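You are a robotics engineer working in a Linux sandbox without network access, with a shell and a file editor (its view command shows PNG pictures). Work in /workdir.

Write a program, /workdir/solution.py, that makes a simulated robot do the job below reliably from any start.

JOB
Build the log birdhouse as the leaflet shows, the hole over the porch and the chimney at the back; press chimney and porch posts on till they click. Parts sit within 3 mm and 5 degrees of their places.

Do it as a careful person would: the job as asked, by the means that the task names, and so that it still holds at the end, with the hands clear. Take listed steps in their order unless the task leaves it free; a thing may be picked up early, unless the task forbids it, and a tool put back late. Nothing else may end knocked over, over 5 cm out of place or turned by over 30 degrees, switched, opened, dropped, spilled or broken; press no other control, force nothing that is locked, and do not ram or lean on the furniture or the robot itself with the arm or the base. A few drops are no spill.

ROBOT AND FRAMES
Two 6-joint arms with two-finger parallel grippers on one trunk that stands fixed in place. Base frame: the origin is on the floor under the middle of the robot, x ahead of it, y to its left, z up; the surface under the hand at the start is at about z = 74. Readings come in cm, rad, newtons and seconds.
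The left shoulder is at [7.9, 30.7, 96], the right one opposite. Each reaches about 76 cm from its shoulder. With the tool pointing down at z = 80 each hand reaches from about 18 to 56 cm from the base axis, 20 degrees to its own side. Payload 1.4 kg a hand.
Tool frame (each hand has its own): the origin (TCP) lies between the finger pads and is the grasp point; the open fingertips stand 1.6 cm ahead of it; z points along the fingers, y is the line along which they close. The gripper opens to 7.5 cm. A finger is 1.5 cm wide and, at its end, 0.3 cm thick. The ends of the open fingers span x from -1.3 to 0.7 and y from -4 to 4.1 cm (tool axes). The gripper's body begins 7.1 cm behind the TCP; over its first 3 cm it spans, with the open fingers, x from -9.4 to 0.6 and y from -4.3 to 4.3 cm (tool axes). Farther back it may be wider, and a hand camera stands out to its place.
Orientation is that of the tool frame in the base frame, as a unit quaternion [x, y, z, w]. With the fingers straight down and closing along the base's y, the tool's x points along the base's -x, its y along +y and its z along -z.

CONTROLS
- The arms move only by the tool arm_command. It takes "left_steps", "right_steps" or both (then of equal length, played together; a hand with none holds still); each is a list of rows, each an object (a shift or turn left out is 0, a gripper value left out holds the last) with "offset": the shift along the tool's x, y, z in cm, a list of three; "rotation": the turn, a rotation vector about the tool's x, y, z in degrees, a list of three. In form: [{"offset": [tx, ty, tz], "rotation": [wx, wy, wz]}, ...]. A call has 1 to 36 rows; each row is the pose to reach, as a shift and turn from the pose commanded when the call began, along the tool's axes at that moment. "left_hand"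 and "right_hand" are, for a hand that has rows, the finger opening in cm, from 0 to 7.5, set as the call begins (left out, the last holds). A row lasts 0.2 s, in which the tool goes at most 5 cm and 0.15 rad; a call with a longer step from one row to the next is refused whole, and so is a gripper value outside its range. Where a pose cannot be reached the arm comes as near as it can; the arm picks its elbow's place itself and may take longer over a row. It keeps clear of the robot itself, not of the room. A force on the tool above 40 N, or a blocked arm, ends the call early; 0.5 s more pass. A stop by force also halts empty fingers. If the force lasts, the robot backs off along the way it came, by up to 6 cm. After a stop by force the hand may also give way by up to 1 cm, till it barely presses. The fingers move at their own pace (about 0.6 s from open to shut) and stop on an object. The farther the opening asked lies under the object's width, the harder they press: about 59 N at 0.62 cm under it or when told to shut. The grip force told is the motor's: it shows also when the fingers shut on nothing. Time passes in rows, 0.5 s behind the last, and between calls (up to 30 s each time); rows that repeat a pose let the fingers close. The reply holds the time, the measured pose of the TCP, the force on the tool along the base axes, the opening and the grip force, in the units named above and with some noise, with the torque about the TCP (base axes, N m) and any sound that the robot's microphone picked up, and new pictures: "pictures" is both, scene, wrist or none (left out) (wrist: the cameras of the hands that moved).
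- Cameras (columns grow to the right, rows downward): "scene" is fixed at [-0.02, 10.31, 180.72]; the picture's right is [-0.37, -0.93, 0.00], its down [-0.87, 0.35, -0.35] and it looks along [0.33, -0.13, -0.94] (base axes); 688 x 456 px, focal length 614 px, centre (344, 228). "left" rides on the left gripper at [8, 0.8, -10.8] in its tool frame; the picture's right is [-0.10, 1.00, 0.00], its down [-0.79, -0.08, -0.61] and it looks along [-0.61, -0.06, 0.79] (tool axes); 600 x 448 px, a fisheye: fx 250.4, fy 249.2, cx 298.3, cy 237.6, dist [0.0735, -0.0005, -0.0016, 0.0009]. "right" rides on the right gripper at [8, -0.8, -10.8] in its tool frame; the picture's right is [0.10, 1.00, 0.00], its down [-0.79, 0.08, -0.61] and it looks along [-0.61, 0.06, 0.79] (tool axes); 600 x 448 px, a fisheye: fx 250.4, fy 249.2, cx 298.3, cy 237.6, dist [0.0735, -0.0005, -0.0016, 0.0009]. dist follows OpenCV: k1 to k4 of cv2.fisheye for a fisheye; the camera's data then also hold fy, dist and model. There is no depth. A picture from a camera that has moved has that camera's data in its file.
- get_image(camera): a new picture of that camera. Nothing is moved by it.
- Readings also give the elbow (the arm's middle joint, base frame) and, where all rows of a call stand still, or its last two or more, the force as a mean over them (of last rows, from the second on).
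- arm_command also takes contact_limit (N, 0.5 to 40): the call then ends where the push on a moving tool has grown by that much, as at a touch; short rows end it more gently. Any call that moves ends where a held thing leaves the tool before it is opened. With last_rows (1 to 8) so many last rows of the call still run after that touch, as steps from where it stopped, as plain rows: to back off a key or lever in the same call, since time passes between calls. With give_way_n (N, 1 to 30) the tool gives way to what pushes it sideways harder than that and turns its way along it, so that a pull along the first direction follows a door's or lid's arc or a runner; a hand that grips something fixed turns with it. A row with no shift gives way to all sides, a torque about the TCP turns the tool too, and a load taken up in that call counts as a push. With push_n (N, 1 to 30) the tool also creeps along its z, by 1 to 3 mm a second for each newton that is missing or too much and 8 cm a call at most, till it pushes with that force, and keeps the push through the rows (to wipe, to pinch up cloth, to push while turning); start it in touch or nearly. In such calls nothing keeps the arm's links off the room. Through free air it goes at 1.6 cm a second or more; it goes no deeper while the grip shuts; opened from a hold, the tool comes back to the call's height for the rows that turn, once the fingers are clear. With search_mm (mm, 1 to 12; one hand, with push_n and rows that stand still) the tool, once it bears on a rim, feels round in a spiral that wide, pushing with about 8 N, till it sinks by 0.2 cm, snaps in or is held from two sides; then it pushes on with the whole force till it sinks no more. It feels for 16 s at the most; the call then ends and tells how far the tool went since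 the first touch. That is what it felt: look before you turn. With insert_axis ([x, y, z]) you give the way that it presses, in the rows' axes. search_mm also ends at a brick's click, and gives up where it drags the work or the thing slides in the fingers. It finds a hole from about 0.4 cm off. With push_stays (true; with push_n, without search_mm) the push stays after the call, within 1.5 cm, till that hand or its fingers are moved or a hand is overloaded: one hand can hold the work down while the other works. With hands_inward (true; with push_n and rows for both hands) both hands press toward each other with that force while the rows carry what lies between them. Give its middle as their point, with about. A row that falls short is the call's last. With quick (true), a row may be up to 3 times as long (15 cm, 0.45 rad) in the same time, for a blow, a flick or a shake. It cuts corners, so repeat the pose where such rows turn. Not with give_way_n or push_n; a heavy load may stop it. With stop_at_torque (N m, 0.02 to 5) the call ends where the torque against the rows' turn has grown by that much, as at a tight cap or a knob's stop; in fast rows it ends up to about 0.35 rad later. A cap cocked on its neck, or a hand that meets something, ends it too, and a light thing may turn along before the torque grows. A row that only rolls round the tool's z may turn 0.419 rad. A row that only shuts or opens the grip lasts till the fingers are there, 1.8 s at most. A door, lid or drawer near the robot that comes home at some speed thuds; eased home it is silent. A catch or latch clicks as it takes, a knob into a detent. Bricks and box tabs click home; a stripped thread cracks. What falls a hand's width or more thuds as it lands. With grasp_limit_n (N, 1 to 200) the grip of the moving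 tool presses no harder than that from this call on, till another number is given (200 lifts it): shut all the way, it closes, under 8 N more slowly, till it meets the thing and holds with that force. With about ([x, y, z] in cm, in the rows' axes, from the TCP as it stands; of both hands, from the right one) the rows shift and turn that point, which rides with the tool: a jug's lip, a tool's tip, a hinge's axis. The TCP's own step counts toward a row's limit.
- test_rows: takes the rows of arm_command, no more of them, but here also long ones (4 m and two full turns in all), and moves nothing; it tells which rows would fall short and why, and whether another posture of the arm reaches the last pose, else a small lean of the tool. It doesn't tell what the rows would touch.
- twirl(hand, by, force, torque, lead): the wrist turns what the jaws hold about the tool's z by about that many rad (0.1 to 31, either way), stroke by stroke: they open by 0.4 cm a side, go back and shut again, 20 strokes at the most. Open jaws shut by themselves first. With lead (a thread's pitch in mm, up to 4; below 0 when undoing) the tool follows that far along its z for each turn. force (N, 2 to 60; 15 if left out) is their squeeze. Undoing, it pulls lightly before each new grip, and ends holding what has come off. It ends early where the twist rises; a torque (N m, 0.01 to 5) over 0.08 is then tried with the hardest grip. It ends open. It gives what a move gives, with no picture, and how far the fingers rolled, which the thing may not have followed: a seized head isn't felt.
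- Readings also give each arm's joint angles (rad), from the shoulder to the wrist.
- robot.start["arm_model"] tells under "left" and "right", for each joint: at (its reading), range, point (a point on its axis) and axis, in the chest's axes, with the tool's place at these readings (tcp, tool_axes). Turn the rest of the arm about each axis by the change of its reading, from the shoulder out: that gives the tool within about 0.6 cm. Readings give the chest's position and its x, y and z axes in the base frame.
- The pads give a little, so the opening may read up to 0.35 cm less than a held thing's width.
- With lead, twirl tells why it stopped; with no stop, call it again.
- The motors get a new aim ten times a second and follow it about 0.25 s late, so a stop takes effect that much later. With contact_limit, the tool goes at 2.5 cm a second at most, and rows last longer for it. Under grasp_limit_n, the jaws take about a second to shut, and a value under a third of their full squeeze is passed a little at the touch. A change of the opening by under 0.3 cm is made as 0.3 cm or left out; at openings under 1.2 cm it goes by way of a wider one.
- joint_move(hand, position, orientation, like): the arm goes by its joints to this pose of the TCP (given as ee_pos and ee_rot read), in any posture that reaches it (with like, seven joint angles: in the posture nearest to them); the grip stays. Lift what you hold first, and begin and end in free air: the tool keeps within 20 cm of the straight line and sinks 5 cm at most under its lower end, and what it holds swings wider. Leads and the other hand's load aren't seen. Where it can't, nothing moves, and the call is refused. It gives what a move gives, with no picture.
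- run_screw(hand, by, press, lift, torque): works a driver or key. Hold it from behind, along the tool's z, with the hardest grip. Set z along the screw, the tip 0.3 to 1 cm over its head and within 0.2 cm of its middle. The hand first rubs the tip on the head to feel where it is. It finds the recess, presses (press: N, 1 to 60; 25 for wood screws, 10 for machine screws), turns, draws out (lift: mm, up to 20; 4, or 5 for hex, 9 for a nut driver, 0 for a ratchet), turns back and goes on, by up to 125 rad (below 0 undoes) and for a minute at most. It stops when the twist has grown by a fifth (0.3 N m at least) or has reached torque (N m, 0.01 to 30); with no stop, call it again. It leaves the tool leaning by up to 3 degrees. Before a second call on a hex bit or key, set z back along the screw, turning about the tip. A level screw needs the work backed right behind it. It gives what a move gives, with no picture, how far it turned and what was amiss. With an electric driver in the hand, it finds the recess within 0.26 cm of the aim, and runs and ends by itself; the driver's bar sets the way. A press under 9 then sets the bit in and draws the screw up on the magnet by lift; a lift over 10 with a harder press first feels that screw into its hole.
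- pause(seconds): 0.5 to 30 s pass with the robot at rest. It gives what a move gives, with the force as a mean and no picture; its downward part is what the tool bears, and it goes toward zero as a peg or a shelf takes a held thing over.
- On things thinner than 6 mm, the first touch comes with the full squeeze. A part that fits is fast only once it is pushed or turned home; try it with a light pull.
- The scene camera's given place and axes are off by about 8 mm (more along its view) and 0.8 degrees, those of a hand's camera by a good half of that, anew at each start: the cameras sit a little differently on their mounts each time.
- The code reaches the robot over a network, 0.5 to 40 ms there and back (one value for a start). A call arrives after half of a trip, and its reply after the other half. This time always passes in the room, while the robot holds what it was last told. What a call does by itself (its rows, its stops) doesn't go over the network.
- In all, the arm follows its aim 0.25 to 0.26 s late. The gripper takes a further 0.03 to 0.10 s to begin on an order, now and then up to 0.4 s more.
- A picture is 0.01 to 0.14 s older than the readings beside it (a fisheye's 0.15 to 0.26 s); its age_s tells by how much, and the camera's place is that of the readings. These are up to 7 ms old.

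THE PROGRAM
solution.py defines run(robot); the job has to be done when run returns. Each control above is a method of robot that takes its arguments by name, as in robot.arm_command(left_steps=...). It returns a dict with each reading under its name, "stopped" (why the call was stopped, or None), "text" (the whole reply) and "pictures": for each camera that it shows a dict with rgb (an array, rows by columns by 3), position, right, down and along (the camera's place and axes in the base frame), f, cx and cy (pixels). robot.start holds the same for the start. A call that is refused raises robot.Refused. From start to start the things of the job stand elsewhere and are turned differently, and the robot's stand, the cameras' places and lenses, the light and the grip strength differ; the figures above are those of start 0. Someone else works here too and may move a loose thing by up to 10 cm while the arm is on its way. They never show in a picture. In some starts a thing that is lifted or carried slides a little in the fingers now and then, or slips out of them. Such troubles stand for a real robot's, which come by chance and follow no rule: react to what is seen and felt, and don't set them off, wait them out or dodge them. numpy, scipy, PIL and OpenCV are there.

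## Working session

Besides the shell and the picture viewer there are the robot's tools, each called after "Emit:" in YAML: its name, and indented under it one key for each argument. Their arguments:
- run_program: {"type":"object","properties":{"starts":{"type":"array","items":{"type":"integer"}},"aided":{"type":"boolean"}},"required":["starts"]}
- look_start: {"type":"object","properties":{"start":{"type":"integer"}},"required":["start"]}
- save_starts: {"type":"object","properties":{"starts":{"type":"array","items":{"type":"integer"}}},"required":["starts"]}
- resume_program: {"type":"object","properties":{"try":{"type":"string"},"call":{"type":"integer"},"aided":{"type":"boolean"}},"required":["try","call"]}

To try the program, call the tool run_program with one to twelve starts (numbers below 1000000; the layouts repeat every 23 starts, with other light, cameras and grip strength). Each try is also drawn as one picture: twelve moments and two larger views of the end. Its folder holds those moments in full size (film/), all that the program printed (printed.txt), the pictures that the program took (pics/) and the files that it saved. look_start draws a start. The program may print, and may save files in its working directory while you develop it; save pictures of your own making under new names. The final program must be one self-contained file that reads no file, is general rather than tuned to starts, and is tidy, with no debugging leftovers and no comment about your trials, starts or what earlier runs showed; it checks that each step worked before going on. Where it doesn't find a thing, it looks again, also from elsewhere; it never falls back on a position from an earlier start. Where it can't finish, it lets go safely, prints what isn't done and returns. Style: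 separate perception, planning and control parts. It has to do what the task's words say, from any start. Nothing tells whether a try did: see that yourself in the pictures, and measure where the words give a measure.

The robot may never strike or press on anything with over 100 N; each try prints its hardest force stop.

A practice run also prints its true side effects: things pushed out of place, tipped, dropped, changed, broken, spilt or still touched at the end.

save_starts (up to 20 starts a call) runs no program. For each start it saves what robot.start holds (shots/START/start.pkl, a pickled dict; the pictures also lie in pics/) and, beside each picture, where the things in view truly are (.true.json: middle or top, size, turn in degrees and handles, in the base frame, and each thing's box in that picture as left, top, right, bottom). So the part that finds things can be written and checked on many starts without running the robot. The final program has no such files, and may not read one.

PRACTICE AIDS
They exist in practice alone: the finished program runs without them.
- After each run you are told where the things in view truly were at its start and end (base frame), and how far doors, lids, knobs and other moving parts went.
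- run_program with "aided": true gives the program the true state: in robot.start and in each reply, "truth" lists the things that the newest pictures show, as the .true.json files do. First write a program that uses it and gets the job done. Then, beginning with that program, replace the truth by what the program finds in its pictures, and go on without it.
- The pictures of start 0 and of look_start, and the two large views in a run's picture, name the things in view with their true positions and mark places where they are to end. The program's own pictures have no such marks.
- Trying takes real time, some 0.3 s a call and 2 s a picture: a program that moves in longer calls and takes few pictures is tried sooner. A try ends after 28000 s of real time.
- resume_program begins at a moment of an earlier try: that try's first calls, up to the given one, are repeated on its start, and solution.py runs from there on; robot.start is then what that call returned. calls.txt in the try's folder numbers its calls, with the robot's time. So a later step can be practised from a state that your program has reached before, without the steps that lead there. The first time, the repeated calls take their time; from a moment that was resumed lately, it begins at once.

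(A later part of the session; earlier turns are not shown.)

```bash
cd /workdir; cat src/50_planning.py
```

```text
# =============================================================================
# Planning: free room, routes, grips, and places to put things
# =============================================================================

ROBOT_BODY = Shape([block(-20, 16, -43, 43, 79, 87)] + [turned([(8.5, 80), (8.5, 112)], (6, y)) for y in (30, -30)],
                   step=20)
TRANSIT_MARGIN = 1.6
HOVER = 3.5                     # height over a grip from which the hand looks and comes down
TIP = shift(-0.1, 0, -1.55)     # the TCP as seen from the middle of the fingertips


class Limb:
    """An arm with balls round its hand and what that holds (a thing in the tool frame), widened for their uncertainty."""

    def __init__(self, model, opening, held=None):
        self.model, self.balls = model, hand_balls(opening, model.mount())
        self.balls[:, 3] += 0.06 + 0.025 * norm(self.balls[:, [X, Z]] - (0, 1.6))
        if held is not None:
            points = apply(held.pose, held.shape.points[::3])
            self.balls = np.vstack([self.balls, np.insert(points, 3, 0.2, axis=1)])


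class Room:
    """What the arms keep clear of: known things, foreign ground of unknown height, and holds that failed.

    Ghosts are parts that are being looked for, at the places where they were last seen.
    """

    def __init__(self, things, ground=None, failed=(), ghosts=()):
        self.things, self.ground, self.failed, self.ghosts = list(things), ground, failed, list(ghosts)

    def without(self, *things):
        return Room([thing for thing in self.things if thing not in things], self.ground, self.failed, self.ghosts)

    def with_(self, *things):
        return Room(self.things + list(things), self.ground, self.failed, self.ghosts)

    def reluctance(self, model, tools):
        """Extra cost of tool poses that are much like those of failed holds."""
        costs = np.zeros(tools.shape[:-2])
        for hold in (hold for hold in self.failed if hold.model is model):
            near = norm(tools[..., :3, 3] - hold.tool[:3, 3]) < 3.0
            alike = (tools[..., :3, :3] * hold.tool[:3, :3]).sum((-1, -2)) > 1 + 2 * np.cos(18 * DEG)
            costs += 3.5 * near * alike
        return costs

    def clearance(self, tools, limb, limit=TRANSIT_MARGIN):
        """For each tool pose, how far the arm stays from known things and from foreign ground."""
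        hand = self.free(apply(tools, limb.balls[:, :3]), limb.balls[:, 3], limit, body=True)
        return np.minimum(hand, self.free(*limb.model.link_balls(tools), limit))

    def free(self, centres, radii, limit, body=False):
        """For each set of balls, how far it stays from known things and from foreign ground."""
        points = centres.reshape(-1, 3)
        radii = np.resize(radii, len(points))
        free = np.minimum(points[:, Z] - TABLE, radii + limit)
        low, high = points.min(0) - radii.max() - limit, points.max(0) + radii.max() + limit
        if body and low[X] < ROBOT_BODY.high[X]:
            free = ROBOT_BODY.distance(points, free)
        for thing in self.things + self.ghosts:
            corners = apply(thing.pose, thing.shape.corners)
            if (corners.min(0) < high).all() and (corners.max(0) > low).all():
                free = thing.shape.distance(apply(inverse(thing.pose), points), free)
        foreign = radii + limit if self.ground is None else self.ground.from_foreign(points)
        both = np.minimum(np.stack([free, foreign], -1) - radii[:, None], limit)
        return both.reshape(centres.shape[:-1] + (2,)).min(-2)


def detours(model, tool):
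    """Poses higher up, farther back or more upright than a tool pose."""
    offset = tool[:2, 3] - model.base[:2]
    inward, backward = -np.r_[unit(offset), 0], np.cross(tool[:3, Y], (0, 0, -1))
    ways = [0 * inward, 7 * inward, 15 * inward, 9 * backward, 18 * backward]
    poses = [pose(p=way + (0, 0, up)) @ tool for way in ways for up in (0.5, 3, 7, 12)]
    swing, roll = model.solve(tool)[0][[0, 5]]
    poses += [aim(np.r_[model.base[:2] - inward[:2] * out, z], swing / DEG, 20) @ spin(Z, -roll * share)
              for out, z in ((34, 97), (42, 99), (40, 106)) for share in (0, 1)]
    return poses


def joint_line(model, first, last, step):
    """Joint angles on the straight way between two postures, about step cm apart at the hand."""
    distance, angle = gap(*model.chain([first, last])[0])
    count = int(max(distance + 12 * angle, 30 * np.abs(last - first).max()) / step) + 2
    return first + np.outer(np.linspace(0, 1, count), last - first)


def plan_route(limb, room, start, goal, loaded=False):
    """The corners, as joint angles, of a clear way between two true tool poses, or None.

    A loaded hand would rather stay over the table.
    """
    model = limb.model
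    tools = np.array([start, goal] + detours(model, start) + detours(model, goal))
    angles, reach = model.angles_for(tools)
    clear = room.clearance(tools, limb)
    needed = np.minimum(clear - 0.15, TRANSIT_MARGIN - 0.15)
    usable = (reach > 0.03) & (clear[:, 0] > 1.0) & (clear[:, 1] >= needed[:2, 1].min())
    usable[:2] = True
    angles, needed = angles[usable], needed[usable]
    lengths = norm((angles[:, None] - angles) * (1.5, 1, 1, 0.7, 0.7, 0.4)) + 0.2
    if loaded:
        beyond = np.maximum(2 - room.ground.lookup(room.ground.inside, tools[usable, :3, 3]), 0)
        lengths += 0.3 * (beyond + beyond[:, None])
    checked = set()
    while True:
        total, parents = dijkstra(lengths, indices=1, return_predecessors=True)
        if np.isinf(total[0]):
            return None
        path = [0]
        while path[-1] != 1:
            path.append(parents[path[-1]])
        for a, b in zip(path, path[1:]):
            if (a, b) not in checked:
                way = model.true_pose(model.chain(joint_line(model, angles[a], angles[b], 1.5))[0])
                if (room.clearance(way, limb) < np.minimum(needed[a], needed[b])).any():
                    lengths[a, b] = lengths[b, a] = 0
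                    break
                checked.add((a, b))
        else:
            return angles[path]


class Grips:
    """The ways to hold a kind of part: tool poses in its frame, widths and costs.

    The firm ones serve for building, the makeshift ones only to fetch a part nearer.
    """

    def __init__(self, firm, makeshift=()):
        firm = list(firm)
        tools, self.widths, self.costs = map(np.array, zip(*firm, *makeshift))
        self.tools, self.firm = tools @ TIP, np.arange(len(tools)) < len(firm)
        self.costs[~self.firm] += 2.5


def tips_at(x, y, lowest, yaw, pitch):
    """The fingertips over a point, with their lower corner at a height."""
    return aim((x, y, lowest + 0.47 * abs(np.sin(pitch * DEG))), yaw, pitch)


def grips_along(places, lowest, width, yaw=0):
    """Grips from above on the sides of a part that runs along its x, or at a yaw to that."""
    for place, pitch in itertools.product(places, range(-20, 60, 5)):
        yield spin(Z, yaw * DEG) @ tips_at(place, 0, lowest, 0, pitch), width, 0.4 * abs(place) + ((pitch - 15) / 35) ** 2


def makeshift_grips_on_log(shape):
    """By the end, with one finger in the notch, which also serves to roll it; and across a log that has rolled."""
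    for end, pitch in itertools.product((1, -1), (-38, -25, 10, 25, 35, 45, 52)):
        yield tips_at(end * (shape.high[X] - 0.6), 0.15 * np.sign(pitch), 0.58, 90, pitch), LOG_END, 0.5
    for tool, width, cost in grips_along((0, 1.5, -1.5), -0.6, 2.0):
        yield spin(X, np.pi / 2) @ tool, width, cost
    for roll, pitch in itertools.product((51, -51), range(-15, 50, 10)):
        yield spin(X, roll * DEG) @ tips_at(0, 0, -0.4, 0, pitch), 2.27, 1.0


def grips_on_roof_peg():
    for yaw, pitch in itertools.product(range(0, 360, 30), (20, 35, 50)):
        yield tips_at(0, CHIMNEY_Y, RIDGE + 0.25, yaw, pitch) @ shift(-0.2), 0.6, 0.0


def grips_on_stub(height, width, depth):
    """Grips on a small upright part; laid on its side, it is met at a pitch 90 degrees less."""
    for pitch in range(40, 75, 5):
        yield aim((0, 0, height), 0, pitch) @ shift(z=depth), width, ((pitch - 55) / 15) ** 2


def grips_on_lying_stub(shape):
    """Grips along a small lying part, a little skew to it, and from end to end."""
    length, width = shape.high[Z], 2 * shape.high[X]
    upright = shift(z=0.45 * length) @ spin(Y, -np.pi / 2)
    for pitch in (0, 20, 35, 44, 49):
        for way, skew in itertools.product((0, 180), (0, 18, -18, 35, -35)):
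            tips = tips_at(0, 0, -0.36 * width, way + skew, pitch)
            yield upright @ tips, width + abs(skew) / 22, (skew / 20) ** 2 - 2
        for way in (1, -1):
            yield upright @ tips_at(0.05 * length, way * pitch / 120, -0.38 * width, way * 90, pitch), length, 0.0


def grips_on_sills():
    for x, yaw in itertools.product((DOWEL_X, -DOWEL_X), (90, -90)):
        for tool, width, cost in grips_along((-5.3, -4.6, -0.7, 0, 0.7, 1.4, 2.1), 0.12, 2.0, yaw):
            yield shift(x, HOUSE_Y, PLATE) @ tool, width, cost


LONG_GRIPS = Grips(grips_along((0, 1, -1, 2, -2), -0.6, 2.0), makeshift_grips_on_log(LONG_SHAPE))
SHORT_GRIPS = Grips(grips_along((0, 1, -1), -0.6, 2.0), makeshift_grips_on_log(SHORT_SHAPE))
GABLE_GRIPS = Grips(grips_along((0.3,), 5.0, 1.6))
GRIPS = {
    FLOOR: Grips(grips_on_sills()),
    LONG_PLAIN: LONG_GRIPS, LONG_GREEN: LONG_GRIPS, SHORT_PLAIN: SHORT_GRIPS, SHORT_GREEN: SHORT_GRIPS,
    FRONT_GABLE: GABLE_GRIPS, BACK_GABLE: GABLE_GRIPS,
    ROOF: Grips(itertools.chain(*(grips_along((0.3, -0.7), 8.75, 1.8, yaw) for yaw in (90, -90))), grips_on_roof_peg()),
    CHIMNEY: Grips(grips_on_stub(1.55, 2.5, 0.6), grips_on_lying_stub(CHIMNEY_SHAPE)),
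    POST: Grips(grips_on_stub(2.2, 1.6, 0.24), grips_on_lying_stub(POST_SHAPE)),
}


def reach_costs(model, tools, rise):
    """How awkward tool poses are for an arm, also when raised; infinite where it can't get."""
    costs = np.full(tools.shape[:-2], np.inf)
    likely = (tools[..., Z, Z] < -0.35) & (norm(tools[..., :2, 3] - model.base[:2]) < 76)
    angles, reach = model.angles_for(tools[likely])
    reach = np.minimum(reach, model.angles_for(raised(tools[likely], rise))[1])
    fine = (reach > 0.05) & (angles[:, 2] < 140 * DEG)
    costs[likely] = np.where(fine, 0.12 / np.maximum(reach, 0.05) + 0.15 * (angles[:, 4:] ** 2).sum(1), np.inf)
    return costs


class Hold:
    """One arm's hand on a part at one place."""

    def __init__(self, model, thing, tool, width, opening, cost):
        self.model, self.thing, self.tool = model, thing, tool
        self.width, self.opening, self.cost = width, opening, cost

    @property
    def grip(self):
        return inverse(self.thing.pose) @ self.tool


def find_holds(models, room, thing, rise=HOVER, only=None, grips=None):
    """The best clear hold for each arm and grip, keyed by both; the room includes the thing."""
    grips, holds, only = grips or GRIPS[thing.kind], {}, only and set(only)
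    poses = thing.pose @ thing.kind.symmetries
    tools = poses[:, None] @ grips.tools
    for model in models:
        costs = reach_costs(model, tools, rise) + room.reluctance(model, tools)
        if only is not None:
            costs[:, [(model, index) not in only for index in range(len(grips.costs))]] = np.inf
        for width in np.unique(grips.widths):
            which = np.argwhere(np.isfinite(costs) & (grips.widths == width))
            for spare, penalty in ((1.7, 0), (1.2, 0.3), (0.8, 1.0)):
                if not len(which):
                    break
                way = raised(tools[tuple(which.T)], np.linspace(0, rise, int(rise / 3) + 2)[:, None])
                clear = room.clearance(way, Limb(model, width + spare), 1.0).min(0)
                for (side, index), (known, foreign) in zip(which, clear):
                    cost = costs[side, index] + penalty + 4 * max(0.15 - known, 0) + 0.7 * (1 - foreign)
                    best = holds.get((model, index))
                    if known > 0 and (best is None or cost < best.cost):
                        holds[model, index] = Hold(model, thing.at(poses[side]), tools[side, index], width,
                                                   width + spare, cost)
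                which = which[(clear[:, 0] < 0.15) & (clear[:, 0] > -0.6)]
    return holds


class Move:
    """Takes a part with one hold and sets it down elsewhere with the same grip."""

    def __init__(self, thing, take, give, cost):
        self.thing, self.take, self.give, self.cost = thing, take, give, cost


def direct_move(thing, takes, gives):
    costs = GRIPS[thing.kind].costs
    moves = [Move(thing, take, gives[key], take.cost + gives[key].cost + costs[key[1]])
             for key, take in takes.items() if key in gives]
    return min(moves, key=lambda move: move.cost, default=None)


def clear_grips(model, things, thing, rise, grips):
    """Grip numbers and tool poses that fit on a thing among others, whatever the arm can reach."""
    rows = []
    tools = (thing.pose @ thing.kind.symmetries)[:, None] @ grips.tools
    for width in np.unique(grips.widths):
        which = np.argwhere((tools[..., Z, Z] < -0.35) & (grips.widths == width))
        if len(which):
            way = raised(tools[tuple(which.T)], np.linspace(0, rise, 3)[:, None])
            balls = Limb(model, width + 1.2).balls
            clear = Room(things + [thing]).free(apply(way, balls[:, :3]), balls[:, 3], 0.5)
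            rows += list(which[clear.min(0)[:, 0] > 0.02])
    sides, indices = np.array(rows, int).reshape(-1, 2).T
    return indices, tools[sides, indices]


def travel_costs(model, tools, rise):
    """Reach costs that also rule out a wrist or a camera too near the robot's body."""
    costs, balls = reach_costs(model, tools, rise), Limb(model, 2.0).balls
    fine = np.isfinite(costs)
    if fine.any():
        bulk = balls[balls[:, 3] > 2.3]
        clear = ROBOT_BODY.distance(apply(tools[fine], bulk[:, :3]).reshape(-1, 3), 10).reshape(-1, len(bulk)) - bulk[:, 3]
        costs[fine] += np.where(clear.min(1) > 1.5, np.maximum(4 - clear.min(1), 0), np.inf)
    return costs


def footprint(thing, spacing=1.5):
    """Points that cover the ground under a thing."""
    corners = apply(thing.pose, thing.shape.corners) * (1, 1, 0)
    outline = corners[ConvexHull(corners[:, :2]).vertices]
    rim = np.vstack([np.linspace(a, b, int(norm(b - a) / spacing) + 1, endpoint=False)
                     for a, b in zip(outline, np.roll(outline, 1, axis=0))])
    rim = rim[np.unique((rim / 0.6).round(), axis=0, return_index=True)[1]]
    return np.vstack([rim] + [rim[::2] + share * (rim.mean(0) - rim[::2]) for share in (0.35, 0.7)])


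class Spots:
    """The free places on the table for a part in one rest, and what it costs each arm and grip to get there."""

    def __init__(self, models, room, thing, rest, keep_off, grips):
        ground = room.ground
        places = itertools.product(np.arange(22, 70, 2.0), np.arange(-46, 51, 2.0), [TABLE])
< truncated lines 305-306 >
...4, 4)
        points = apply(flats, footprint(thing.at(rest)))
        field = np.minimum(ground.field([*room.without(thing).things, *room.ghosts, *keep_off]), ground.foreign)
        free = ground.lookup(np.minimum(field, ground.inside + (0 if thing.kind is POST else 1)), points).min(1)
        chosen = np.flatnonzero(free > 1.3)
        chosen = np.random.default_rng(len(chosen)).permutation(chosen)[:700]
        self.things = [thing.at(flat @ rest) for flat in flats[chosen]]
        self.crowding = 0.6 * np.maximum(3 - free[chosen], 0)
        indices, tools = clear_grips(models[0], [], thing.at(raised(rest, TABLE)), 0.0, grips)
        tools = flats[chosen] @ raised(tools, -TABLE)[:, None]
        self.costs = {}
        for model in models:
            for index, costs in zip(indices, travel_costs(model, tools, HOVER)):
                self.costs[model, index] = np.minimum(costs, self.costs.get((model, index), np.inf))
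        self.grip_costs = grips.costs

    def cheapest(self, ends):
        """For each spot, the least cost of a move between it and one of the ends: costs keyed like holds."""
        options = [self.costs[key] + self.grip_costs[key[1]] + cost for key, cost in ends.items() if key in self.costs]
        return np.min(options + [np.full(len(self.things), np.inf)], axis=0) + self.crowding


REGRIP = 3.0                    # cost of setting a part down and taking it again


def plan_stopover(models, room, thing, takes, gives, keep_off=(), rest=None):
    """The first move of the cheapest way to the gives by way of the table; without gives, just out of the way."""
    rest = rest_of(thing) if rest is None else rest
    spots, others = Spots(models, room, thing, rest, keep_off, GRIPS[thing.kind]), room.without(thing)
    if not spots.things:
        return None
    if gives:
        last = spots.cheapest({key: hold.cost for key, hold in gives.items()}) + REGRIP
        onward = np.minimum(last, spots.cheapest({key: (c + last).min() for key, c in spots.costs.items()}) + REGRIP)
    else:
        last, onward = None, 0.03 * norm(np.array([spot.middle for spot in spots.things]) - thing.middle)
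    total, moves = spots.cheapest({key: hold.cost for key, hold in takes.items()}) + onward, []
    poses = np.array([spot.pose for spot in spots.things])
    for _ in range(25):
        best = total.argmin()
        if np.isinf(total[best]) or len(moves) == 3:
            break
        spot = spots.things[best]
        holds = find_holds(models, others.with_(spot), spot, only=[*takes, *gives])
        move, later = direct_move(thing, takes, holds), onward[best]
        if gives and later == last[best]:
            second = direct_move(spot, holds, gives)
            later = second.cost + REGRIP if second else np.inf
        if move and np.isfinite(later):
            move.cost += later + spots.crowding[best]
            moves.append(move)
        distance, angle = gap(poses, spot.pose)
        total[(distance < 4) & (angle < 0.6)] = np.inf
    return min(moves, key=lambda move: move.cost, default=None)


def on_its_side(thing):
    return thing.kind in LOGS and abs(rest_of(thing)[Z, Z]) < 0.9


def plan_righting(models, room, log, takes, keep_off):
    """A move that rolls a log from its side onto its notches, or takes it to where there is room for that."""
    grips, upright = GRIPS[log.kind], log.kind.rests[0][0]
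    by_end = itertools.product(models, np.flatnonzero(grips.widths == LOG_END))
    rolling = {key: Hold(key[0], log, None, LOG_END, None, 0.0) for key in by_end}
    return (plan_stopover(models, room, log, takes, {}, keep_off, upright)
            or plan_stopover(models, room, log, takes, rolling, [*keep_off, log]))


def present_grip(held, width):
    return Grips([(inverse(TIP @ held.pose), width, 0.0)])


def hold_as_it_is(model, room, held, width, goal, rise):
    """The hold that puts the part in the hand at a goal without a new grip, or None."""
    return find_holds([model], room.with_(goal), goal, rise, grips=present_grip(held, width)).get((model, 0))


def releases(held):
    """Poses over the table from which the part in the hand comes to rest when let go; the gentlest first.

    Where the hand can't lean far enough, the part is left to tip over the last bit.
    """
    def fingers(rest):
        return (rest @ inverse(held.pose))[:3, Z]

    rests = [min(group[0] @ held.kind.symmetries, key=lambda rest: fingers(rest)[Z]) for group in held.kind.rests]
    yield from rests if held.kind in LOGS else sorted(rests, key=lambda rest: fingers(rest)[Z])
    for tilt, drop in ((12 * DEG, 0.3), (24 * DEG, 0.3), (24 * DEG, 0.8)) if held.kind not in GABLES else ():
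        tilted = from_twist(np.r_[0, 0, 0, tilt * unit(np.cross(fingers(rests[0]), (0, 0, -1)))]) @ rests[0]
        yield raised(tilted, drop - apply(tilted, held.shape.corners)[:, Z].min())


def plan_put_down(model, room, held, width, tool):
    """A hold that puts the part in the hand on a free spot not far off, or None."""
    for rest in releases(held):
        spots = Spots([model], room, held, rest, (), present_grip(held, width))
        costs = spots.cheapest({(model, 0): 0.0}) + [0.03 * norm(spot.middle - tool[:3, 3]) for spot in spots.things]
        order = np.argsort(costs)[:min(np.isfinite(costs).sum(), 60)]
        holds = (hold_as_it_is(model, room, held, width, spots.things[index], HOVER) for index in order)
        best = min(itertools.islice(filter(None, holds), 6), key=lambda hold: hold.cost, default=None)
        if best:
            return best
    return None


def firm_holds(models, room, goal, rise):
    firm = itertools.product(models, np.flatnonzero(GRIPS[goal.kind].firm))
    return find_holds(models, room.with_(goal), goal, rise, only=list(firm))


def plan_unblocking(models, room, loose, target, is_free):
    """A move that takes away a loose part which keeps the hands from a target."""
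    near = [thing for thing in loose if thing is not target and norm(thing.middle - target.middle) < 25]
    near.sort(key=lambda thing: norm(thing.middle - target.middle) - 2 * thing.middle[Z])
    culprits = [thing for thing in near if is_free(room.without(thing))]
    for thing in culprits or (near if is_free(room.without(*near)) else []):
        move = plan_stopover(models, room, thing, find_holds(models, room, thing), {}, [bulk([target], 7), thing])
        if move:
            return move
    return None


def plan_delivery(models, room, candidates, goal, rise):
    """The next move that brings one of the candidates toward a goal, and whether it gets there."""
    gives = candidates and firm_holds(models, room, goal, rise)
    if not gives:
        return None, False
    takes = {thing: find_holds(models, room, thing) for thing in candidates}
    direct = min(filter(None, (direct_move(thing, takes[thing], gives) for thing in candidates)),
                 key=lambda move: move.cost, default=None)
    if direct and direct.cost < 4 + REGRIP:
        return direct, True
    graspable = sorted((t for t in candidates if takes[t]),
                       key=lambda t: (on_its_side(t), min(hold.cost for hold in takes[t].values())))
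    stopovers = (plan_righting(models, room, thing, takes[thing], [goal]) if on_its_side(thing) else
                 plan_stopover(models, room, thing, takes[thing], gives, [goal]) for thing in graspable)
    stopover = next(filter(None, stopovers), None)
    if direct and (stopover is None or direct.cost < stopover.cost + 1):
        return direct, True
    return stopover, False


def floor_way(start, goal, count=9):
    """Poses of the floor as it slides to a goal, or to each of several; it turns mostly toward the end."""
    shares = np.linspace(0, 1, count).reshape((-1,) + (1,) * (goal.ndim - 2))
    yaws = heading(start) + heading(inverse(start) @ goal) * shares ** 1.5
    return pose(turn(Z, yaws), start[:3, 3] + shares[..., None] * (goal[..., :3, 3] - start[:3, 3]))


def in_floors_way(way, thing, spare=0.9):
    """Whether a loose thing is where the floor slides, or crowds the place where it stops."""
    local = apply(inverse(way), footprint(thing, 3.0))
    beside = norm(np.maximum(np.abs(local[..., :2]) - FLOOR.hull.high[:2], 0)).min(-1)
    wanted = 2.5 * spare if thing.middle[Z] > TABLE + 2 else 0.0
    return (beside.min(0) < np.minimum(spare, beside[0] - 0.1)) | (beside[-1] < wanted)


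def house_before(seat, floor_pose):
    """The floor and what is built on it by the time that a seat is due."""
    return [Thing(FLOOR, floor_pose)] + [earlier.on(floor_pose) for earlier in SEATS[:SEATS.index(seat)]]


def bulk(things, margin):
    """A block round some things, square to the first of them."""
    corners = np.vstack([apply(inverse(things[0].pose) @ thing.pose, thing.shape.corners) for thing in things])
    zone = things[0].at(things[0].pose)
    zone.shape = Shape([block(*np.c_[corners.min(0) - margin, corners.max(0) + margin].ravel())], step=20)
    return zone


def last_seat(kind):
    return [seat for seat in SEATS if seat.kind is kind][-1]


def seat_costs(models, floors, seat, loose):
    """For each pose of the floor, the cost of the best way to fill a seat, with a change of hands if need be."""
    base, grips = shift(z=TABLE), GRIPS[seat.kind]
    indices, tools = clear_grips(models[0], house_before(seat, base), seat.on(base), seat.entry, grips)
    lying_there = Thing(seat.kind, base @ seat.kind.rests[0][0])
    usable = np.flatnonzero(np.isin(indices, clear_grips(models[0], [], lying_there, 0.0, grips)[0]) & grips.firm[indices])
    directions = np.c_[tools[usable, :3, Z] / 0.17, tools[usable, :3, X] / 0.5].round()
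    usable = usable[np.unique(directions, axis=0, return_index=True)[1]]
    tools, best = floors[:, None] @ raised(tools[usable], -TABLE), np.full(len(floors), np.inf)
    for model in models:
        far = [model.outward * thing.middle[Y] < -10 for thing in loose if thing.kind is seat.kind]
        costs = travel_costs(model, tools, seat.entry + 2) + grips.costs[indices[usable]]
        best = np.minimum(best, costs.min(1, initial=np.inf) + (REGRIP + 1) * np.mean(far or [0]))
    return best


def rank_sites(models, ground, floor, loose, seats, stuck):
    """Places for the floor from which the arms reach all the seats, and their costs."""
    places = np.array(list(itertools.product(np.arange(32, 55, 2), np.arange(-16, 17, 2), [TABLE])))
    yaws = heading(floor.pose) + np.arange(-180, 180, 12) * DEG
    sites = np.concatenate([floor.pose[None], pose(turn(Z, yaws)[:, None], places).reshape(-1, 4, 4)])
    distance, angle = gap(floor.pose, sites)
    costs = np.r_[-2 * REGRIP, np.zeros(len(sites) - 1)] + 0.1 * distance + 3 * angle
    outline = footprint(Thing(FLOOR, pose()), 4.0)
    costs[1:][ground.lookup(ground.inside, apply(sites[1:], outline)).min(1) < -1] = np.inf
    for number, seat in enumerate(sorted(seats, key=lambda seat: not seat.clicks)):
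        if number == min(2, len(seats) - 1):
            way = floor_way(floor.pose, sites)
            foreign = ground.lookup(ground.foreign, apply(way, outline)).min(-1)
            costs[foreign.min(0) < np.minimum(1.0, foreign[0] - 0.1)] = np.inf
            costs += sum((REGRIP + 1 + 20 * (thing in stuck)) * in_floors_way(way, thing) for thing in loose)
        keep = np.argsort(costs)[:min(np.isfinite(costs).sum(), 5000 if number < 3 else 1000 if number < 7 else 300)]
        if not len(keep):
            break
        sites, costs = sites[keep], costs[keep] + seat_costs(models, sites[keep], seat, loose)
    return sites, costs


def choose_site(models, room, house, seats, stuck):
    """Where the floor should stand, and which loose parts have to make way first; None if nowhere."""
    loose, best = room.without(*house).things, (np.inf, None)
    sites, costs = rank_sites(models, room.ground, house[0], loose, seats, stuck)
    holds = {}
    for thing in loose:
        later = [other for other in loose if PARTS.index(other.kind) > max(PARTS.index(thing.kind), len(LOGS) - 1)]
        holds[thing] = list(find_holds(models, Room([thing] + later, room.ground), thing).values())
    graspable = functools.cache(lambda thing: bool(find_holds(models, room, thing)))

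    def walled_in(thing, site):
        walls = Room(house_before(last_seat(thing.kind), site))
        return norm(thing.middle - site[:3, 3]) < 35 and holds[thing] and not any(
            walls.clearance(hold.tool[None], Limb(hold.model, hold.opening))[0, 0] > 0.9
            for hold in holds[thing])

    for index in np.argsort(costs)[:40]:
        if costs[index] < best[0]:
            way = floor_way(house[0].pose, sites[index])
            movers = [thing for thing in loose if in_floors_way(way, thing)]
            walled = [thing for thing in loose if thing not in movers and walled_in(thing, sites[index])]
            cost = costs[index] + (REGRIP + 1) * len(walled) + 20 * sum(not graspable(t) for t in movers + walled)
            best = min(best, (cost, (sites[index], movers + walled)), key=lambda option: option[0])
    return best[1]


def plan_slide(models, room, house, goal):
    """The hold on a sill or a top log with which an arm slides the floor farthest toward a goal, and the floor's way."""
    floor, best = house[0], (np.inf, None, None)
    way, loose = floor_way(floor.pose, goal, 17), room.without(*house)
    for thing in (thing for thing in house[-2:] if thing.kind in LOGS + [FLOOR]):
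        rise = TABLE + DOWEL_TOP - thing.pose[Z, 3] - (PLATE if thing is floor else 0) + 0.5
        for (_, index), hold in firm_holds(models, room.without(thing), thing, rise).items():
            tools = way @ inverse(floor.pose) @ hold.tool
            costs = travel_costs(hold.model, tools, rise)
            count = int(np.cumprod(np.isfinite(costs)).sum())
            if count < 3:
                continue
            cost = hold.cost + GRIPS[thing.kind].costs[index] + costs[:count].max() + 0.8 * (len(way) - count)
            if cost < best[0] and loose.clearance(tools[:count], Limb(hold.model, hold.opening))[:, 0].min() > 0.3:
                best = cost, hold, way[:count]
    return best[1:]


def look_poses(model, room, target, distance):
    """Clear tool poses whose camera has a point in full view, the most convenient first."""
    bearing = np.arctan2(*(target - model.base)[1::-1]) / DEG
    angles = np.array(list(itertools.product(range(-100, 101, 20), range(-15, 76, 15), (-25, 0, 25))))
    tools = np.array([aim((0, 0, 0), bearing + yaw, pitch, lean) for yaw, pitch, lean in angles])
    cameras = tools @ model.mount()
    rays = cameras[:, :3, :3] @ unit(np.array([0, -0.4, 1]))
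    tools[:, :3, 3] = target - distance * rays - cameras[:, :3, 3]
    costs = reach_costs(model, tools, 0.0) + 3 * (1 + rays[:, Z])
    order = np.argsort(costs)[:np.isfinite(costs).sum()]
    if not len(order):
        return []
    clear = room.clearance(tools[order], Limb(model, WIDEST))
    return list(tools[order[(clear > 1.5).all(1)]])
```

```bash
cd /workdir; cat src/60_control.py; sed -n 1,260p src/70_job.py
```

```text
# =============================================================================
# Control: moving one arm
# =============================================================================

def eased(count):
    """Shares of a way that starts and ends softly."""
    shares = np.arange(1, count + 1) / count
    return shares * shares * (3 - 2 * shares)


class Arm:
    """Turns true tool poses into rows for one arm, and reports what it feels and sees."""

    def __init__(self, robot, side):
        self.robot, self.side, self.reply = robot, side, robot.start
        self.model = ArmModel(robot.start, side)
        self.commanded, self.trim = self.read, np.eye(4)
        self.held, self.grip_width, self.parked, self.clicked = None, 0.0, False, False

    @property
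    def read(self):
        return read_pose(self.reply, self.side)

    @property
    def tool(self):
        return self.model.true_pose(self.read)

    @property
    def opening(self):
        return self.reply[self.side + "_width"]

    @property
    def borne(self):
        """The upward force on the hand."""
        return self.reply[self.side + "_ft_force"][Z]

    @property
    def grips_something(self):
        return self.opening > 0.5 * self.grip_width

    @property
    def squeezes(self):
        return self.reply[self.side + "_grasp_force"] > 5

    def _rows(self, commands):
        twists, last = to_twist(inverse(self.commanded) @ np.array(commands)), np.zeros(3)
        for rotation in twists[:, 3:]:
            other_way = rotation - 2 * np.pi * unit(rotation)
            last = rotation[:] = min(rotation.copy(), other_way, key=lambda option: norm(option - last))
        return {self.side + "_steps": [{"offset": t[:3].tolist(), "rotation": (t[3:] / DEG).tolist()} for t in twists]}

    def _heed(self, reply):
        self.reply = reply
        self.clicked |= any(sound in reply["text"].partition("heard:")[2] for sound in ("snap", "click"))

    def play(self, commands, opening=None):
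        """Sends poses as the arm reads them; raises Trouble if the arm is stopped on the way."""
        hand = {} if opening is None else {self.side + "_hand": float(min(opening, WIDEST))}
        while commands:
            count = max(np.cumprod(gap(self.commanded, np.array(commands[:36]))[1] < 3.0).sum(), 1)
            part, commands = commands[:count], commands[count:]
            self._heed(self.robot.arm_command(**self._rows(part), **hand))
            self.commanded = part[-1]
            reason = self.reply["stopped"] or "out of reach" in self.reply["text"] and "out of reach"
            if reason:
                self.relax()
                raise Trouble(f"the {self.side} arm stopped: {reason}")

    def relax(self):
        """Makes the present pose the command, so that the arm presses on nothing."""
        self.commanded, self.trim = self.read, np.eye(4)
        with contextlib.suppress(self.robot.Refused):
            self._heed(self.robot.joint_move(
                hand=self.side, position=self.reply[self.side + "_ee_pos"],
                orientation=self.reply[self.side + "_ee_rot"], like=self.reply[self.side + "_joint angles"]))

    def can_reach(self, postures):
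        """Asks the robot whether it can take these postures, one after the other."""
        tools = self.model.chain(postures[::-(len(postures) // 37 + 1)][::-1])[0]
        try:
            return "fall short" not in self.robot.test_rows(**self._rows(tools))["text"]
        except self.robot.Refused:
            return True

    def can_follow(self, corners):
        return self.can_reach(np.vstack([joint_line(self.model, a, b, 12)[1:] for a, b in zip(corners, corners[1:])]))

    def follow(self, corners, opening=None):
        """Travels through postures, easing into and out of each, and comes to rest."""
        commands, last = [], self.model.solve(self.commanded)[0]
        for corner in corners[1:]:
            for count in itertools.count(3):
                way = self.model.chain(last + np.outer(np.r_[0, eased(count)], corner - last))[0]
                distance, angle = gap(way[:-1], way[1:])
                if distance.max() < 4.0 and angle.max() < 0.135:
                    break
            commands, last = commands + list(way[1:]), corner
        self.trim = np.eye(4)
        self.play(commands + commands[-1:] * 2, opening)

    def _command_for(self, tools):
        return self.model.chain(self.model.angles_for(tools)[0])[0] @ self.trim

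    def glide(self, tool, step=0.35, rest=1):
        """Goes straight to a true tool pose, step cm in each row."""
        goal = self._command_for(tool)
        distance, angle = gap(self.commanded, goal)
        count = int(max(distance, 10 * angle) / step) + 1
        self.play(list(between(self.commanded, goal, np.arange(1, count + 1) / count)) + [goal] * rest)

    def sway_down(self, tool, height, width):
        """Sinks the last bit to a pose in small circles, so that edges slip past each other."""
        self.glide(raised(tool, height), step=0.5, rest=0)
        shares = np.arange(1, 22) / 21
        across, size = unit(tool[:3, Y] * (1, 1, 0)), width * np.minimum(1, 7 * (1 - shares))
        offsets = (np.outer(size * np.sin(7 * np.pi * shares), across)
                   + np.outer(0.6 * size * np.cos(7 * np.pi * shares), np.cross(across, (0, 0, 1))))
        self.play(list(self._command_for(raised(pose(p=offsets) @ tool, height * (1 - shares)))))

    def learn_lag(self):
        """From now on, glides make up for how far the arm rests off its command."""
        self.trim = inverse(self.read) @ self.commanded

    def settle(self, tool, tolerance=0.05):
        """Glides to a pose and nudges the soft joints till they are there."""
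        self.glide(tool)
        for _ in range(5):
            miss = to_twist(inverse(self.tool) @ tool)
            if norm((tool[:3, 3] - self.tool[:3, 3]) * (1, 1, 0.5)) < tolerance and norm(miss[3:]) < 0.4 * DEG:
                break
            self.trim = self.trim @ from_twist(miss)
            self.glide(tool, rest=0)

    def slide(self, tools):
        """Moves through true tool poses, easing in and out, about 3 cm a second."""
        way = self._command_for(tools)
        distance, angle = gap(way[:-1], way[1:])
        places = eased(int((distance.sum() + 15 * angle.sum()) / 0.6) + 3) * (len(way) - 1.001)
        self.play([between(way[int(p)], way[int(p) + 1], [p % 1])[0] for p in places])

    def press_down(self, point, force):
        """Presses down on a point of the held part and eases off again.

        Where the command for that would run into the robot's body, the push slants toward the fingers' way.
        """
        forces, ahead = force * np.r_[eased(9), 1, 1, 1, 1 - eased(7), 0], unit(self.read[:3, Z] * (1, 1, 0))
        for slant in (0.0, 0.2, 0.4):
            postures = self.model.pressing(self.model.solve(self.commanded)[0], point, slant * ahead - (0, 0, 1), forces)
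            if self.can_reach(postures[[4, 8]]):
                break
        with contextlib.suppress(Trouble):
            self.play(list(self.model.chain(postures)[0]))

    def stand_still(self):
        """Lets the arm come to rest and gets fresh readings."""
        self.trim = np.eye(4)
        self.play([self.commanded] * 3)

    def set_opening(self, opening):
        self.play([self.commanded] * 2, opening)

    def look(self):
        return View(self.model, self.reply, self.robot.get_image(camera=self.side)["pictures"][self.side])
# =============================================================================
# The job
# =============================================================================

# The left hand's poses for looking over the table: x, y, z, yaw, pitch, lean. The right hand mirrors them.
SURVEY = [(36, 12, 96, -25, -2, 0), (43, 9, 94, -35, 8, 0), (28, 9, 93, -40, -15, 0), (40, 6, 94, -50, 25, 0),
          (43, 12, 95, 15, 0, -12), (40, 18, 95, -80, 12, -2), (38, 22, 96, -25, 8, 25), (47, 25, 94, -5, 3, 0),
          (30, 26, 92, 0, -20, 0), (41, 40, 95, -10, -5, 0), (41, 37, 96, -70, -10, 0)]
PARK = (27, 37, 100, 0, 0, 0)
# One picture leaves the depth uncertain, so further tries at a seat aim nearer to the camera or farther from it.
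DOWEL_PROBES, PEG_PROBES = (0.0, 0.0, 0.15, -0.15, 0.0), (0.2, 0.5, 0.2, -0.1, 0.35, 0.75, 0.05, -0.4)
PRESSES = (12, 18, 24, 30, 35)  # newtons, tried in turn till the click comes


def mirrored(model, x, y, z, yaw, pitch, lean):
    return aim((x, y * model.outward, z), yaw * model.outward, pitch, lean * model.outward)


class Builder:
    """Keeps track of the house and the loose parts, and builds seat by seat."""

    def __init__(self, robot):
        arms = [Arm(robot, side) for side in SIDES]
        self.arms, self.models = {arm.model: arm for arm in arms}, [arm.model for arm in arms]
        self.start_views = [View(arm.model, robot.start, robot.start["pictures"][arm.side]) for arm in arms]
        self.floor, self.built, self.loose, self.ground = None, {}, [], None
        self.sited, self.house_moved, self.house_seen, self.survey_due = False, False, False, False
        self.leads, self.ghosts, self.failed, self.attempt = [], [], [], None
        self.surveys, self.tries, self.faults, self.stuck, self.postponed = 0, Counter(), {}, [], False

    @property
    def house(self):
        return [self.floor, *self.built.values()] if self.floor else []

    @property
    def room(self):
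        return Room(self.house + self.loose, self.ground, self.failed, self.ghosts)

    @property
    def todo(self):
        return [seat for seat in SEATS if seat not in self.built]

    @property
    def missing(self):
        at_hand = self.loose + [arm.held for arm in self.arms.values() if arm.held]
        return Counter(seat.kind for seat in self.todo) - Counter(thing.kind for thing in at_hand)

    def move_house(self, floor_pose):
        for thing in self.built.values():
            thing.pose = floor_pose @ inverse(self.floor.pose) @ thing.pose
        self.floor.pose = floor_pose

    # ---- Getting about ------------------------------------------------------

    def try_travel(self, arm, tool, opening=None):
        """Takes one hand to a pose by a clear way, with the other one parked; False if there is none."""
        for other in self.arms.values():
            if other is not arm:
                self.park(other)
        return self._travel(arm, tool, opening)

    def _travel(self, arm, tool, opening):
        limb = Limb(arm.model, max(arm.opening, opening or 0), arm.held)
        route = plan_route(limb, self.room, arm.tool, tool, loaded=bool(arm.held))
        if route is None or not arm.can_follow(route):
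            return False
        arm.parked = False
        arm.follow(route, opening)
        return True

    def travel(self, arm, tool, opening=None):
        if not self.try_travel(arm, tool, opening):
            raise Trouble(f"the {arm.side} hand has no clear way")

    def park(self, arm, opening=None):
        if not arm.parked and not self._travel(arm, mirrored(arm.model, *PARK), opening):
            raise Trouble(f"the {arm.side} hand has no clear way back")
        arm.parked = True

    # ---- Looking ------------------------------------------------------------

    def survey(self, offset=0.0):
        """Views of the whole table from both hands."""
        views = []
        for model, arm in self.arms.items():
            for row in SURVEY:
                tools = raised(shift(offset, offset) @ mirrored(model, *row), np.array([0.0, 4.0, 8.0]))
                clear = self.room.clearance(tools, Limb(model, WIDEST))[:, 0] > 1.5
                tools = tools[clear & (model.angles_for(tools)[1] > 0)]
                if len(tools) and self.try_travel(arm, tools[0], WIDEST):
                    views.append(arm.look())
        return views

    def look_at(self, place, distance=24, count=2, suits=lambda eye: True):
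        """Views of a place from different directions, by the arm that is better placed."""
        for model in sorted(self.models, key=lambda m: norm(place - m.base) + 8 * self.arms[m].parked
                            + 50 * bool(self.arms[m].held)):
            arm, views, tools = self.arms[model], [], look_poses(model, self.room, place, distance)
            eyes = [(tool @ model.mount())[:3, 3] for tool in tools]
            for tool, eye in [(tool, eye) for tool, eye in zip(tools, eyes) if suits(eye)][:60]:
                fresh = all(unit(eye - place) @ unit(view.eye - place) < 0.88 for view in views)
                if fresh and len(views) < count and self.try_travel(arm, tool, None if arm.held else WIDEST):
                    views.append(arm.look())
            if views:
                return views
        return []

    def get_bearings(self):
        """Calibrates both arms on the kit and finds all its parts."""
        information = []
        for view in self.start_views:
            self.park(self.arms[view.model], opening=2.5)
            information.append(measure_mount(view.model, [view, self.arms[view.model].look()]))
        measured = [model.errors.copy() for model in self.models]
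        for offset in (0.0, -2.0, 2.0):
            for model, errors in zip(self.models, measured):
                model.errors = errors.copy()
            views = self.survey(offset)
            self.floor = Calibration(self.models, information).run(views)
            if self.floor:
                return self.search(views)
        raise Trouble("the birdhouse floor was not found")

    def search(self, views):
        """Finds the parts that are not accounted for, looking closer wherever there is a sign of one."""
        leads, self.leads, visited, first = self.leads, [], [], self.ground is None
        for _ in range(10):
            places = list(leads)
            if views:
                found, doubtful = find_parts(views, self.missing, self.room.things, None if first else self.ground)
                self.loose += found
                self.ghosts = [ghost for ghost in self.ghosts if self.missing[ghost.kind]]
                ground = Ground(views, self.room.things)
                self.ground = ground if first else self.ground
                signs = likely_places(ground, doubtful, self.missing, self.room.things) if self.missing else []
                places += [place for place in signs if self.ground.lookup(self.ground.stray_area, place)]
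            places = [place for place in places if all(norm(place - other) > 7 for other in visited)]
            if not self.missing or not places:
                return
            visited.append(places[0])
            fresh = self.look_at(places[0], 28 if self.missing[ROOF] else 22)
            self.forget_moved(fresh)
            views = views + fresh

    def search_everywhere(self):
        self.surveys, self.survey_due = self.surveys + 1, False
        views = self.survey(2.5 * np.sin(2 * self.surveys))
        self.forget_moved(views)
        self.search(views)
        for seat in self.open_seats():
            if self.missing[seat.kind]:
                raise Trouble(f"a {seat.kind.name} is not found")

    def forget_moved(self, views):
        """Strikes the loose parts that the views do not show where they were."""
        for thing in list(self.loose):
            others = self.room.without(thing).things
            near = [view for view in best_views(views, thing, others, 2) if norm(view.eye - thing.middle) < 35]
            fit = Fit(near, [thing], others, ON_TABLE * (0.3, 0.3, 1, 1, 1, 0.3), restarts=6)
            if fit.count > 0.12 * len(thing.shape.points):
                absent = fit.support < 0.45 and support_for(near, thing, others) < 0.55
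                if absent or thing.kind in LOGS and fit.support < 0.9 and other_length(near, thing, others):
                    self.forget(thing)

    def check_surroundings(self, view, but=None):
        """Notices loose parts that are no longer where they were."""
        held = self.arms[view.model].held
        room = self.room.with_(held.at(view.tool @ held.pose)) if held else self.room
        for thing in self.loose:
            if thing is not but and has_gone(view, thing, room.without(thing).things):
                self.lose(thing)

    def forget(self, thing):
        self.loose.remove(thing)
        self.ghosts.append(thing)

    def lose(self, thing):
        self.forget(thing)
        raise Lost(f"a {thing.kind.name} is not where it was", thing.middle)

    def locate_house(self, view, others=()):
        """The floor's pose as this view shows it; less proof will do if the house has only just been seen."""
        fit = sight_house(view, self.house, self.loose + list(others))
        if fit.support < (0.33 if self.house_seen else 0.5):
            raise HouseMoved("the house does not look as expected")
        self.house_seen = True
        self.move_house(level(self.floor.at(fit.pose)))
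        return fit.pose

    def find_house(self):
        """Looks for the house from afar, after it has been moved."""
        for distance in (30, 36):
            for view in self.look_at(self.floor.pose[:3, 3] + (0, 0, 3), distance):
                fit = refind_house(view, self.house, self.loose)
                if fit:
                    self.house_moved, self.house_seen = False, True
                    return self.move_house(level(self.floor.at(fit.pose)))
        raise Trouble("the house is not found again")

    # ---- Handling parts -----------------------------------------------------

    def grasp(self, arm, tool, width, further=()):
        """Comes down on a grip from above and shuts the fingers, unless they land on something."""
        arm.glide(raised(tool, 1.8), step=0.6)
        unloaded = arm.borne
        for goal in (raised(tool, 0.6), tool, *further):
            arm.learn_lag()
            arm.glide(goal)
            if arm.tool[Z, 3] > goal[Z, 3] + 0.6 or arm.borne > unloaded + 9:
                return False
        arm.set_opening(0)
        return 0.55 * min(width, 2.0) < arm.opening < width + 0.35

    def see_loose(self, views, thing, hold):
        """The pose of a loose part as the first view shows it, if the hold planned for it still suits."""
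        view, room = views[0], self.room.without(thing)
        self.check_surroundings(view, but=thing)
        fit = (BrickMatch(views, hold.thing, room.things) if thing.kind is CHIMNEY else
               sight_part(view, hold.thing, room.things))
        seen = thing.at(fit.pose, thing.propped)
        if fit.support < 0.5 or thing.kind in LOGS and fit.support < 0.9 and other_length([view], seen, room.things):
            self.lose(thing)
        thing.pose = among_neighbours(view, seen, self.house, room.without(*self.house).things)
        thing.pose = thing.pose if thing.propped else level(thing)
        distance, angle = gap(thing.pose, hold.thing.pose)
        clear = room.clearance((thing.pose @ hold.grip)[None], Limb(hold.model, hold.opening))[0, 0]
        if distance > 1.0 or angle > 8 * DEG or clear < -0.2:
            raise Changed(f"the {thing.kind.name} lies otherwise than planned for")
        return fit.pose

    def pick(self, thing, hold):
        """Looks at a loose part once more, then takes it up."""
        arm, self.attempt, self.house_seen = self.arms[hold.model], hold, False
        hover, extra = raised(hold.tool, HOVER), []
        if thing.kind is CHIMNEY:
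            extra = self.look_at(thing.middle, 19, 1, lambda eye: complements(eye, (hover @ arm.model.mount())[:3, 3], thing))
        self.travel(arm, hover, hold.opening)
        seen = self.see_loose([arm.look()] + extra, thing, hold)
        tool = seen @ hold.grip
        into_notch = [seen @ shift(z=-0.4) @ hold.grip] if hold.width == LOG_END and on_its_side(thing) else []
        if not self.grasp(arm, tool, hold.width, into_notch):
            arm.set_opening(hold.opening)
            arm.glide(raised(tool, HOVER), step=1)
            self.failed.append(hold)
            self.survey_due = True
            self.lose(thing)
        self.loose.remove(thing)
        arm.held, arm.grip_width = thing.at(inverse(hold.grip)), arm.opening
        arm.glide(raised(tool, HOVER), step=0.8)
        return arm

    def see_held(self, arm, view):
        """The part in the hand, where this view shows it; less proof will do if that is where it was."""
        fit = sight_held(view, arm.held)
        distance, angle = gap(fit.pose, view.tool @ arm.held.pose)
        if fit.support < (0.25 if distance < 0.4 and angle < 3 * DEG else 0.45):
            raise Trouble(f"the {arm.held.kind.name} is not seen in the hand")
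        arm.held.pose = inverse(view.tool) @ fit.pose
        return arm.held.at(fit.pose)
```

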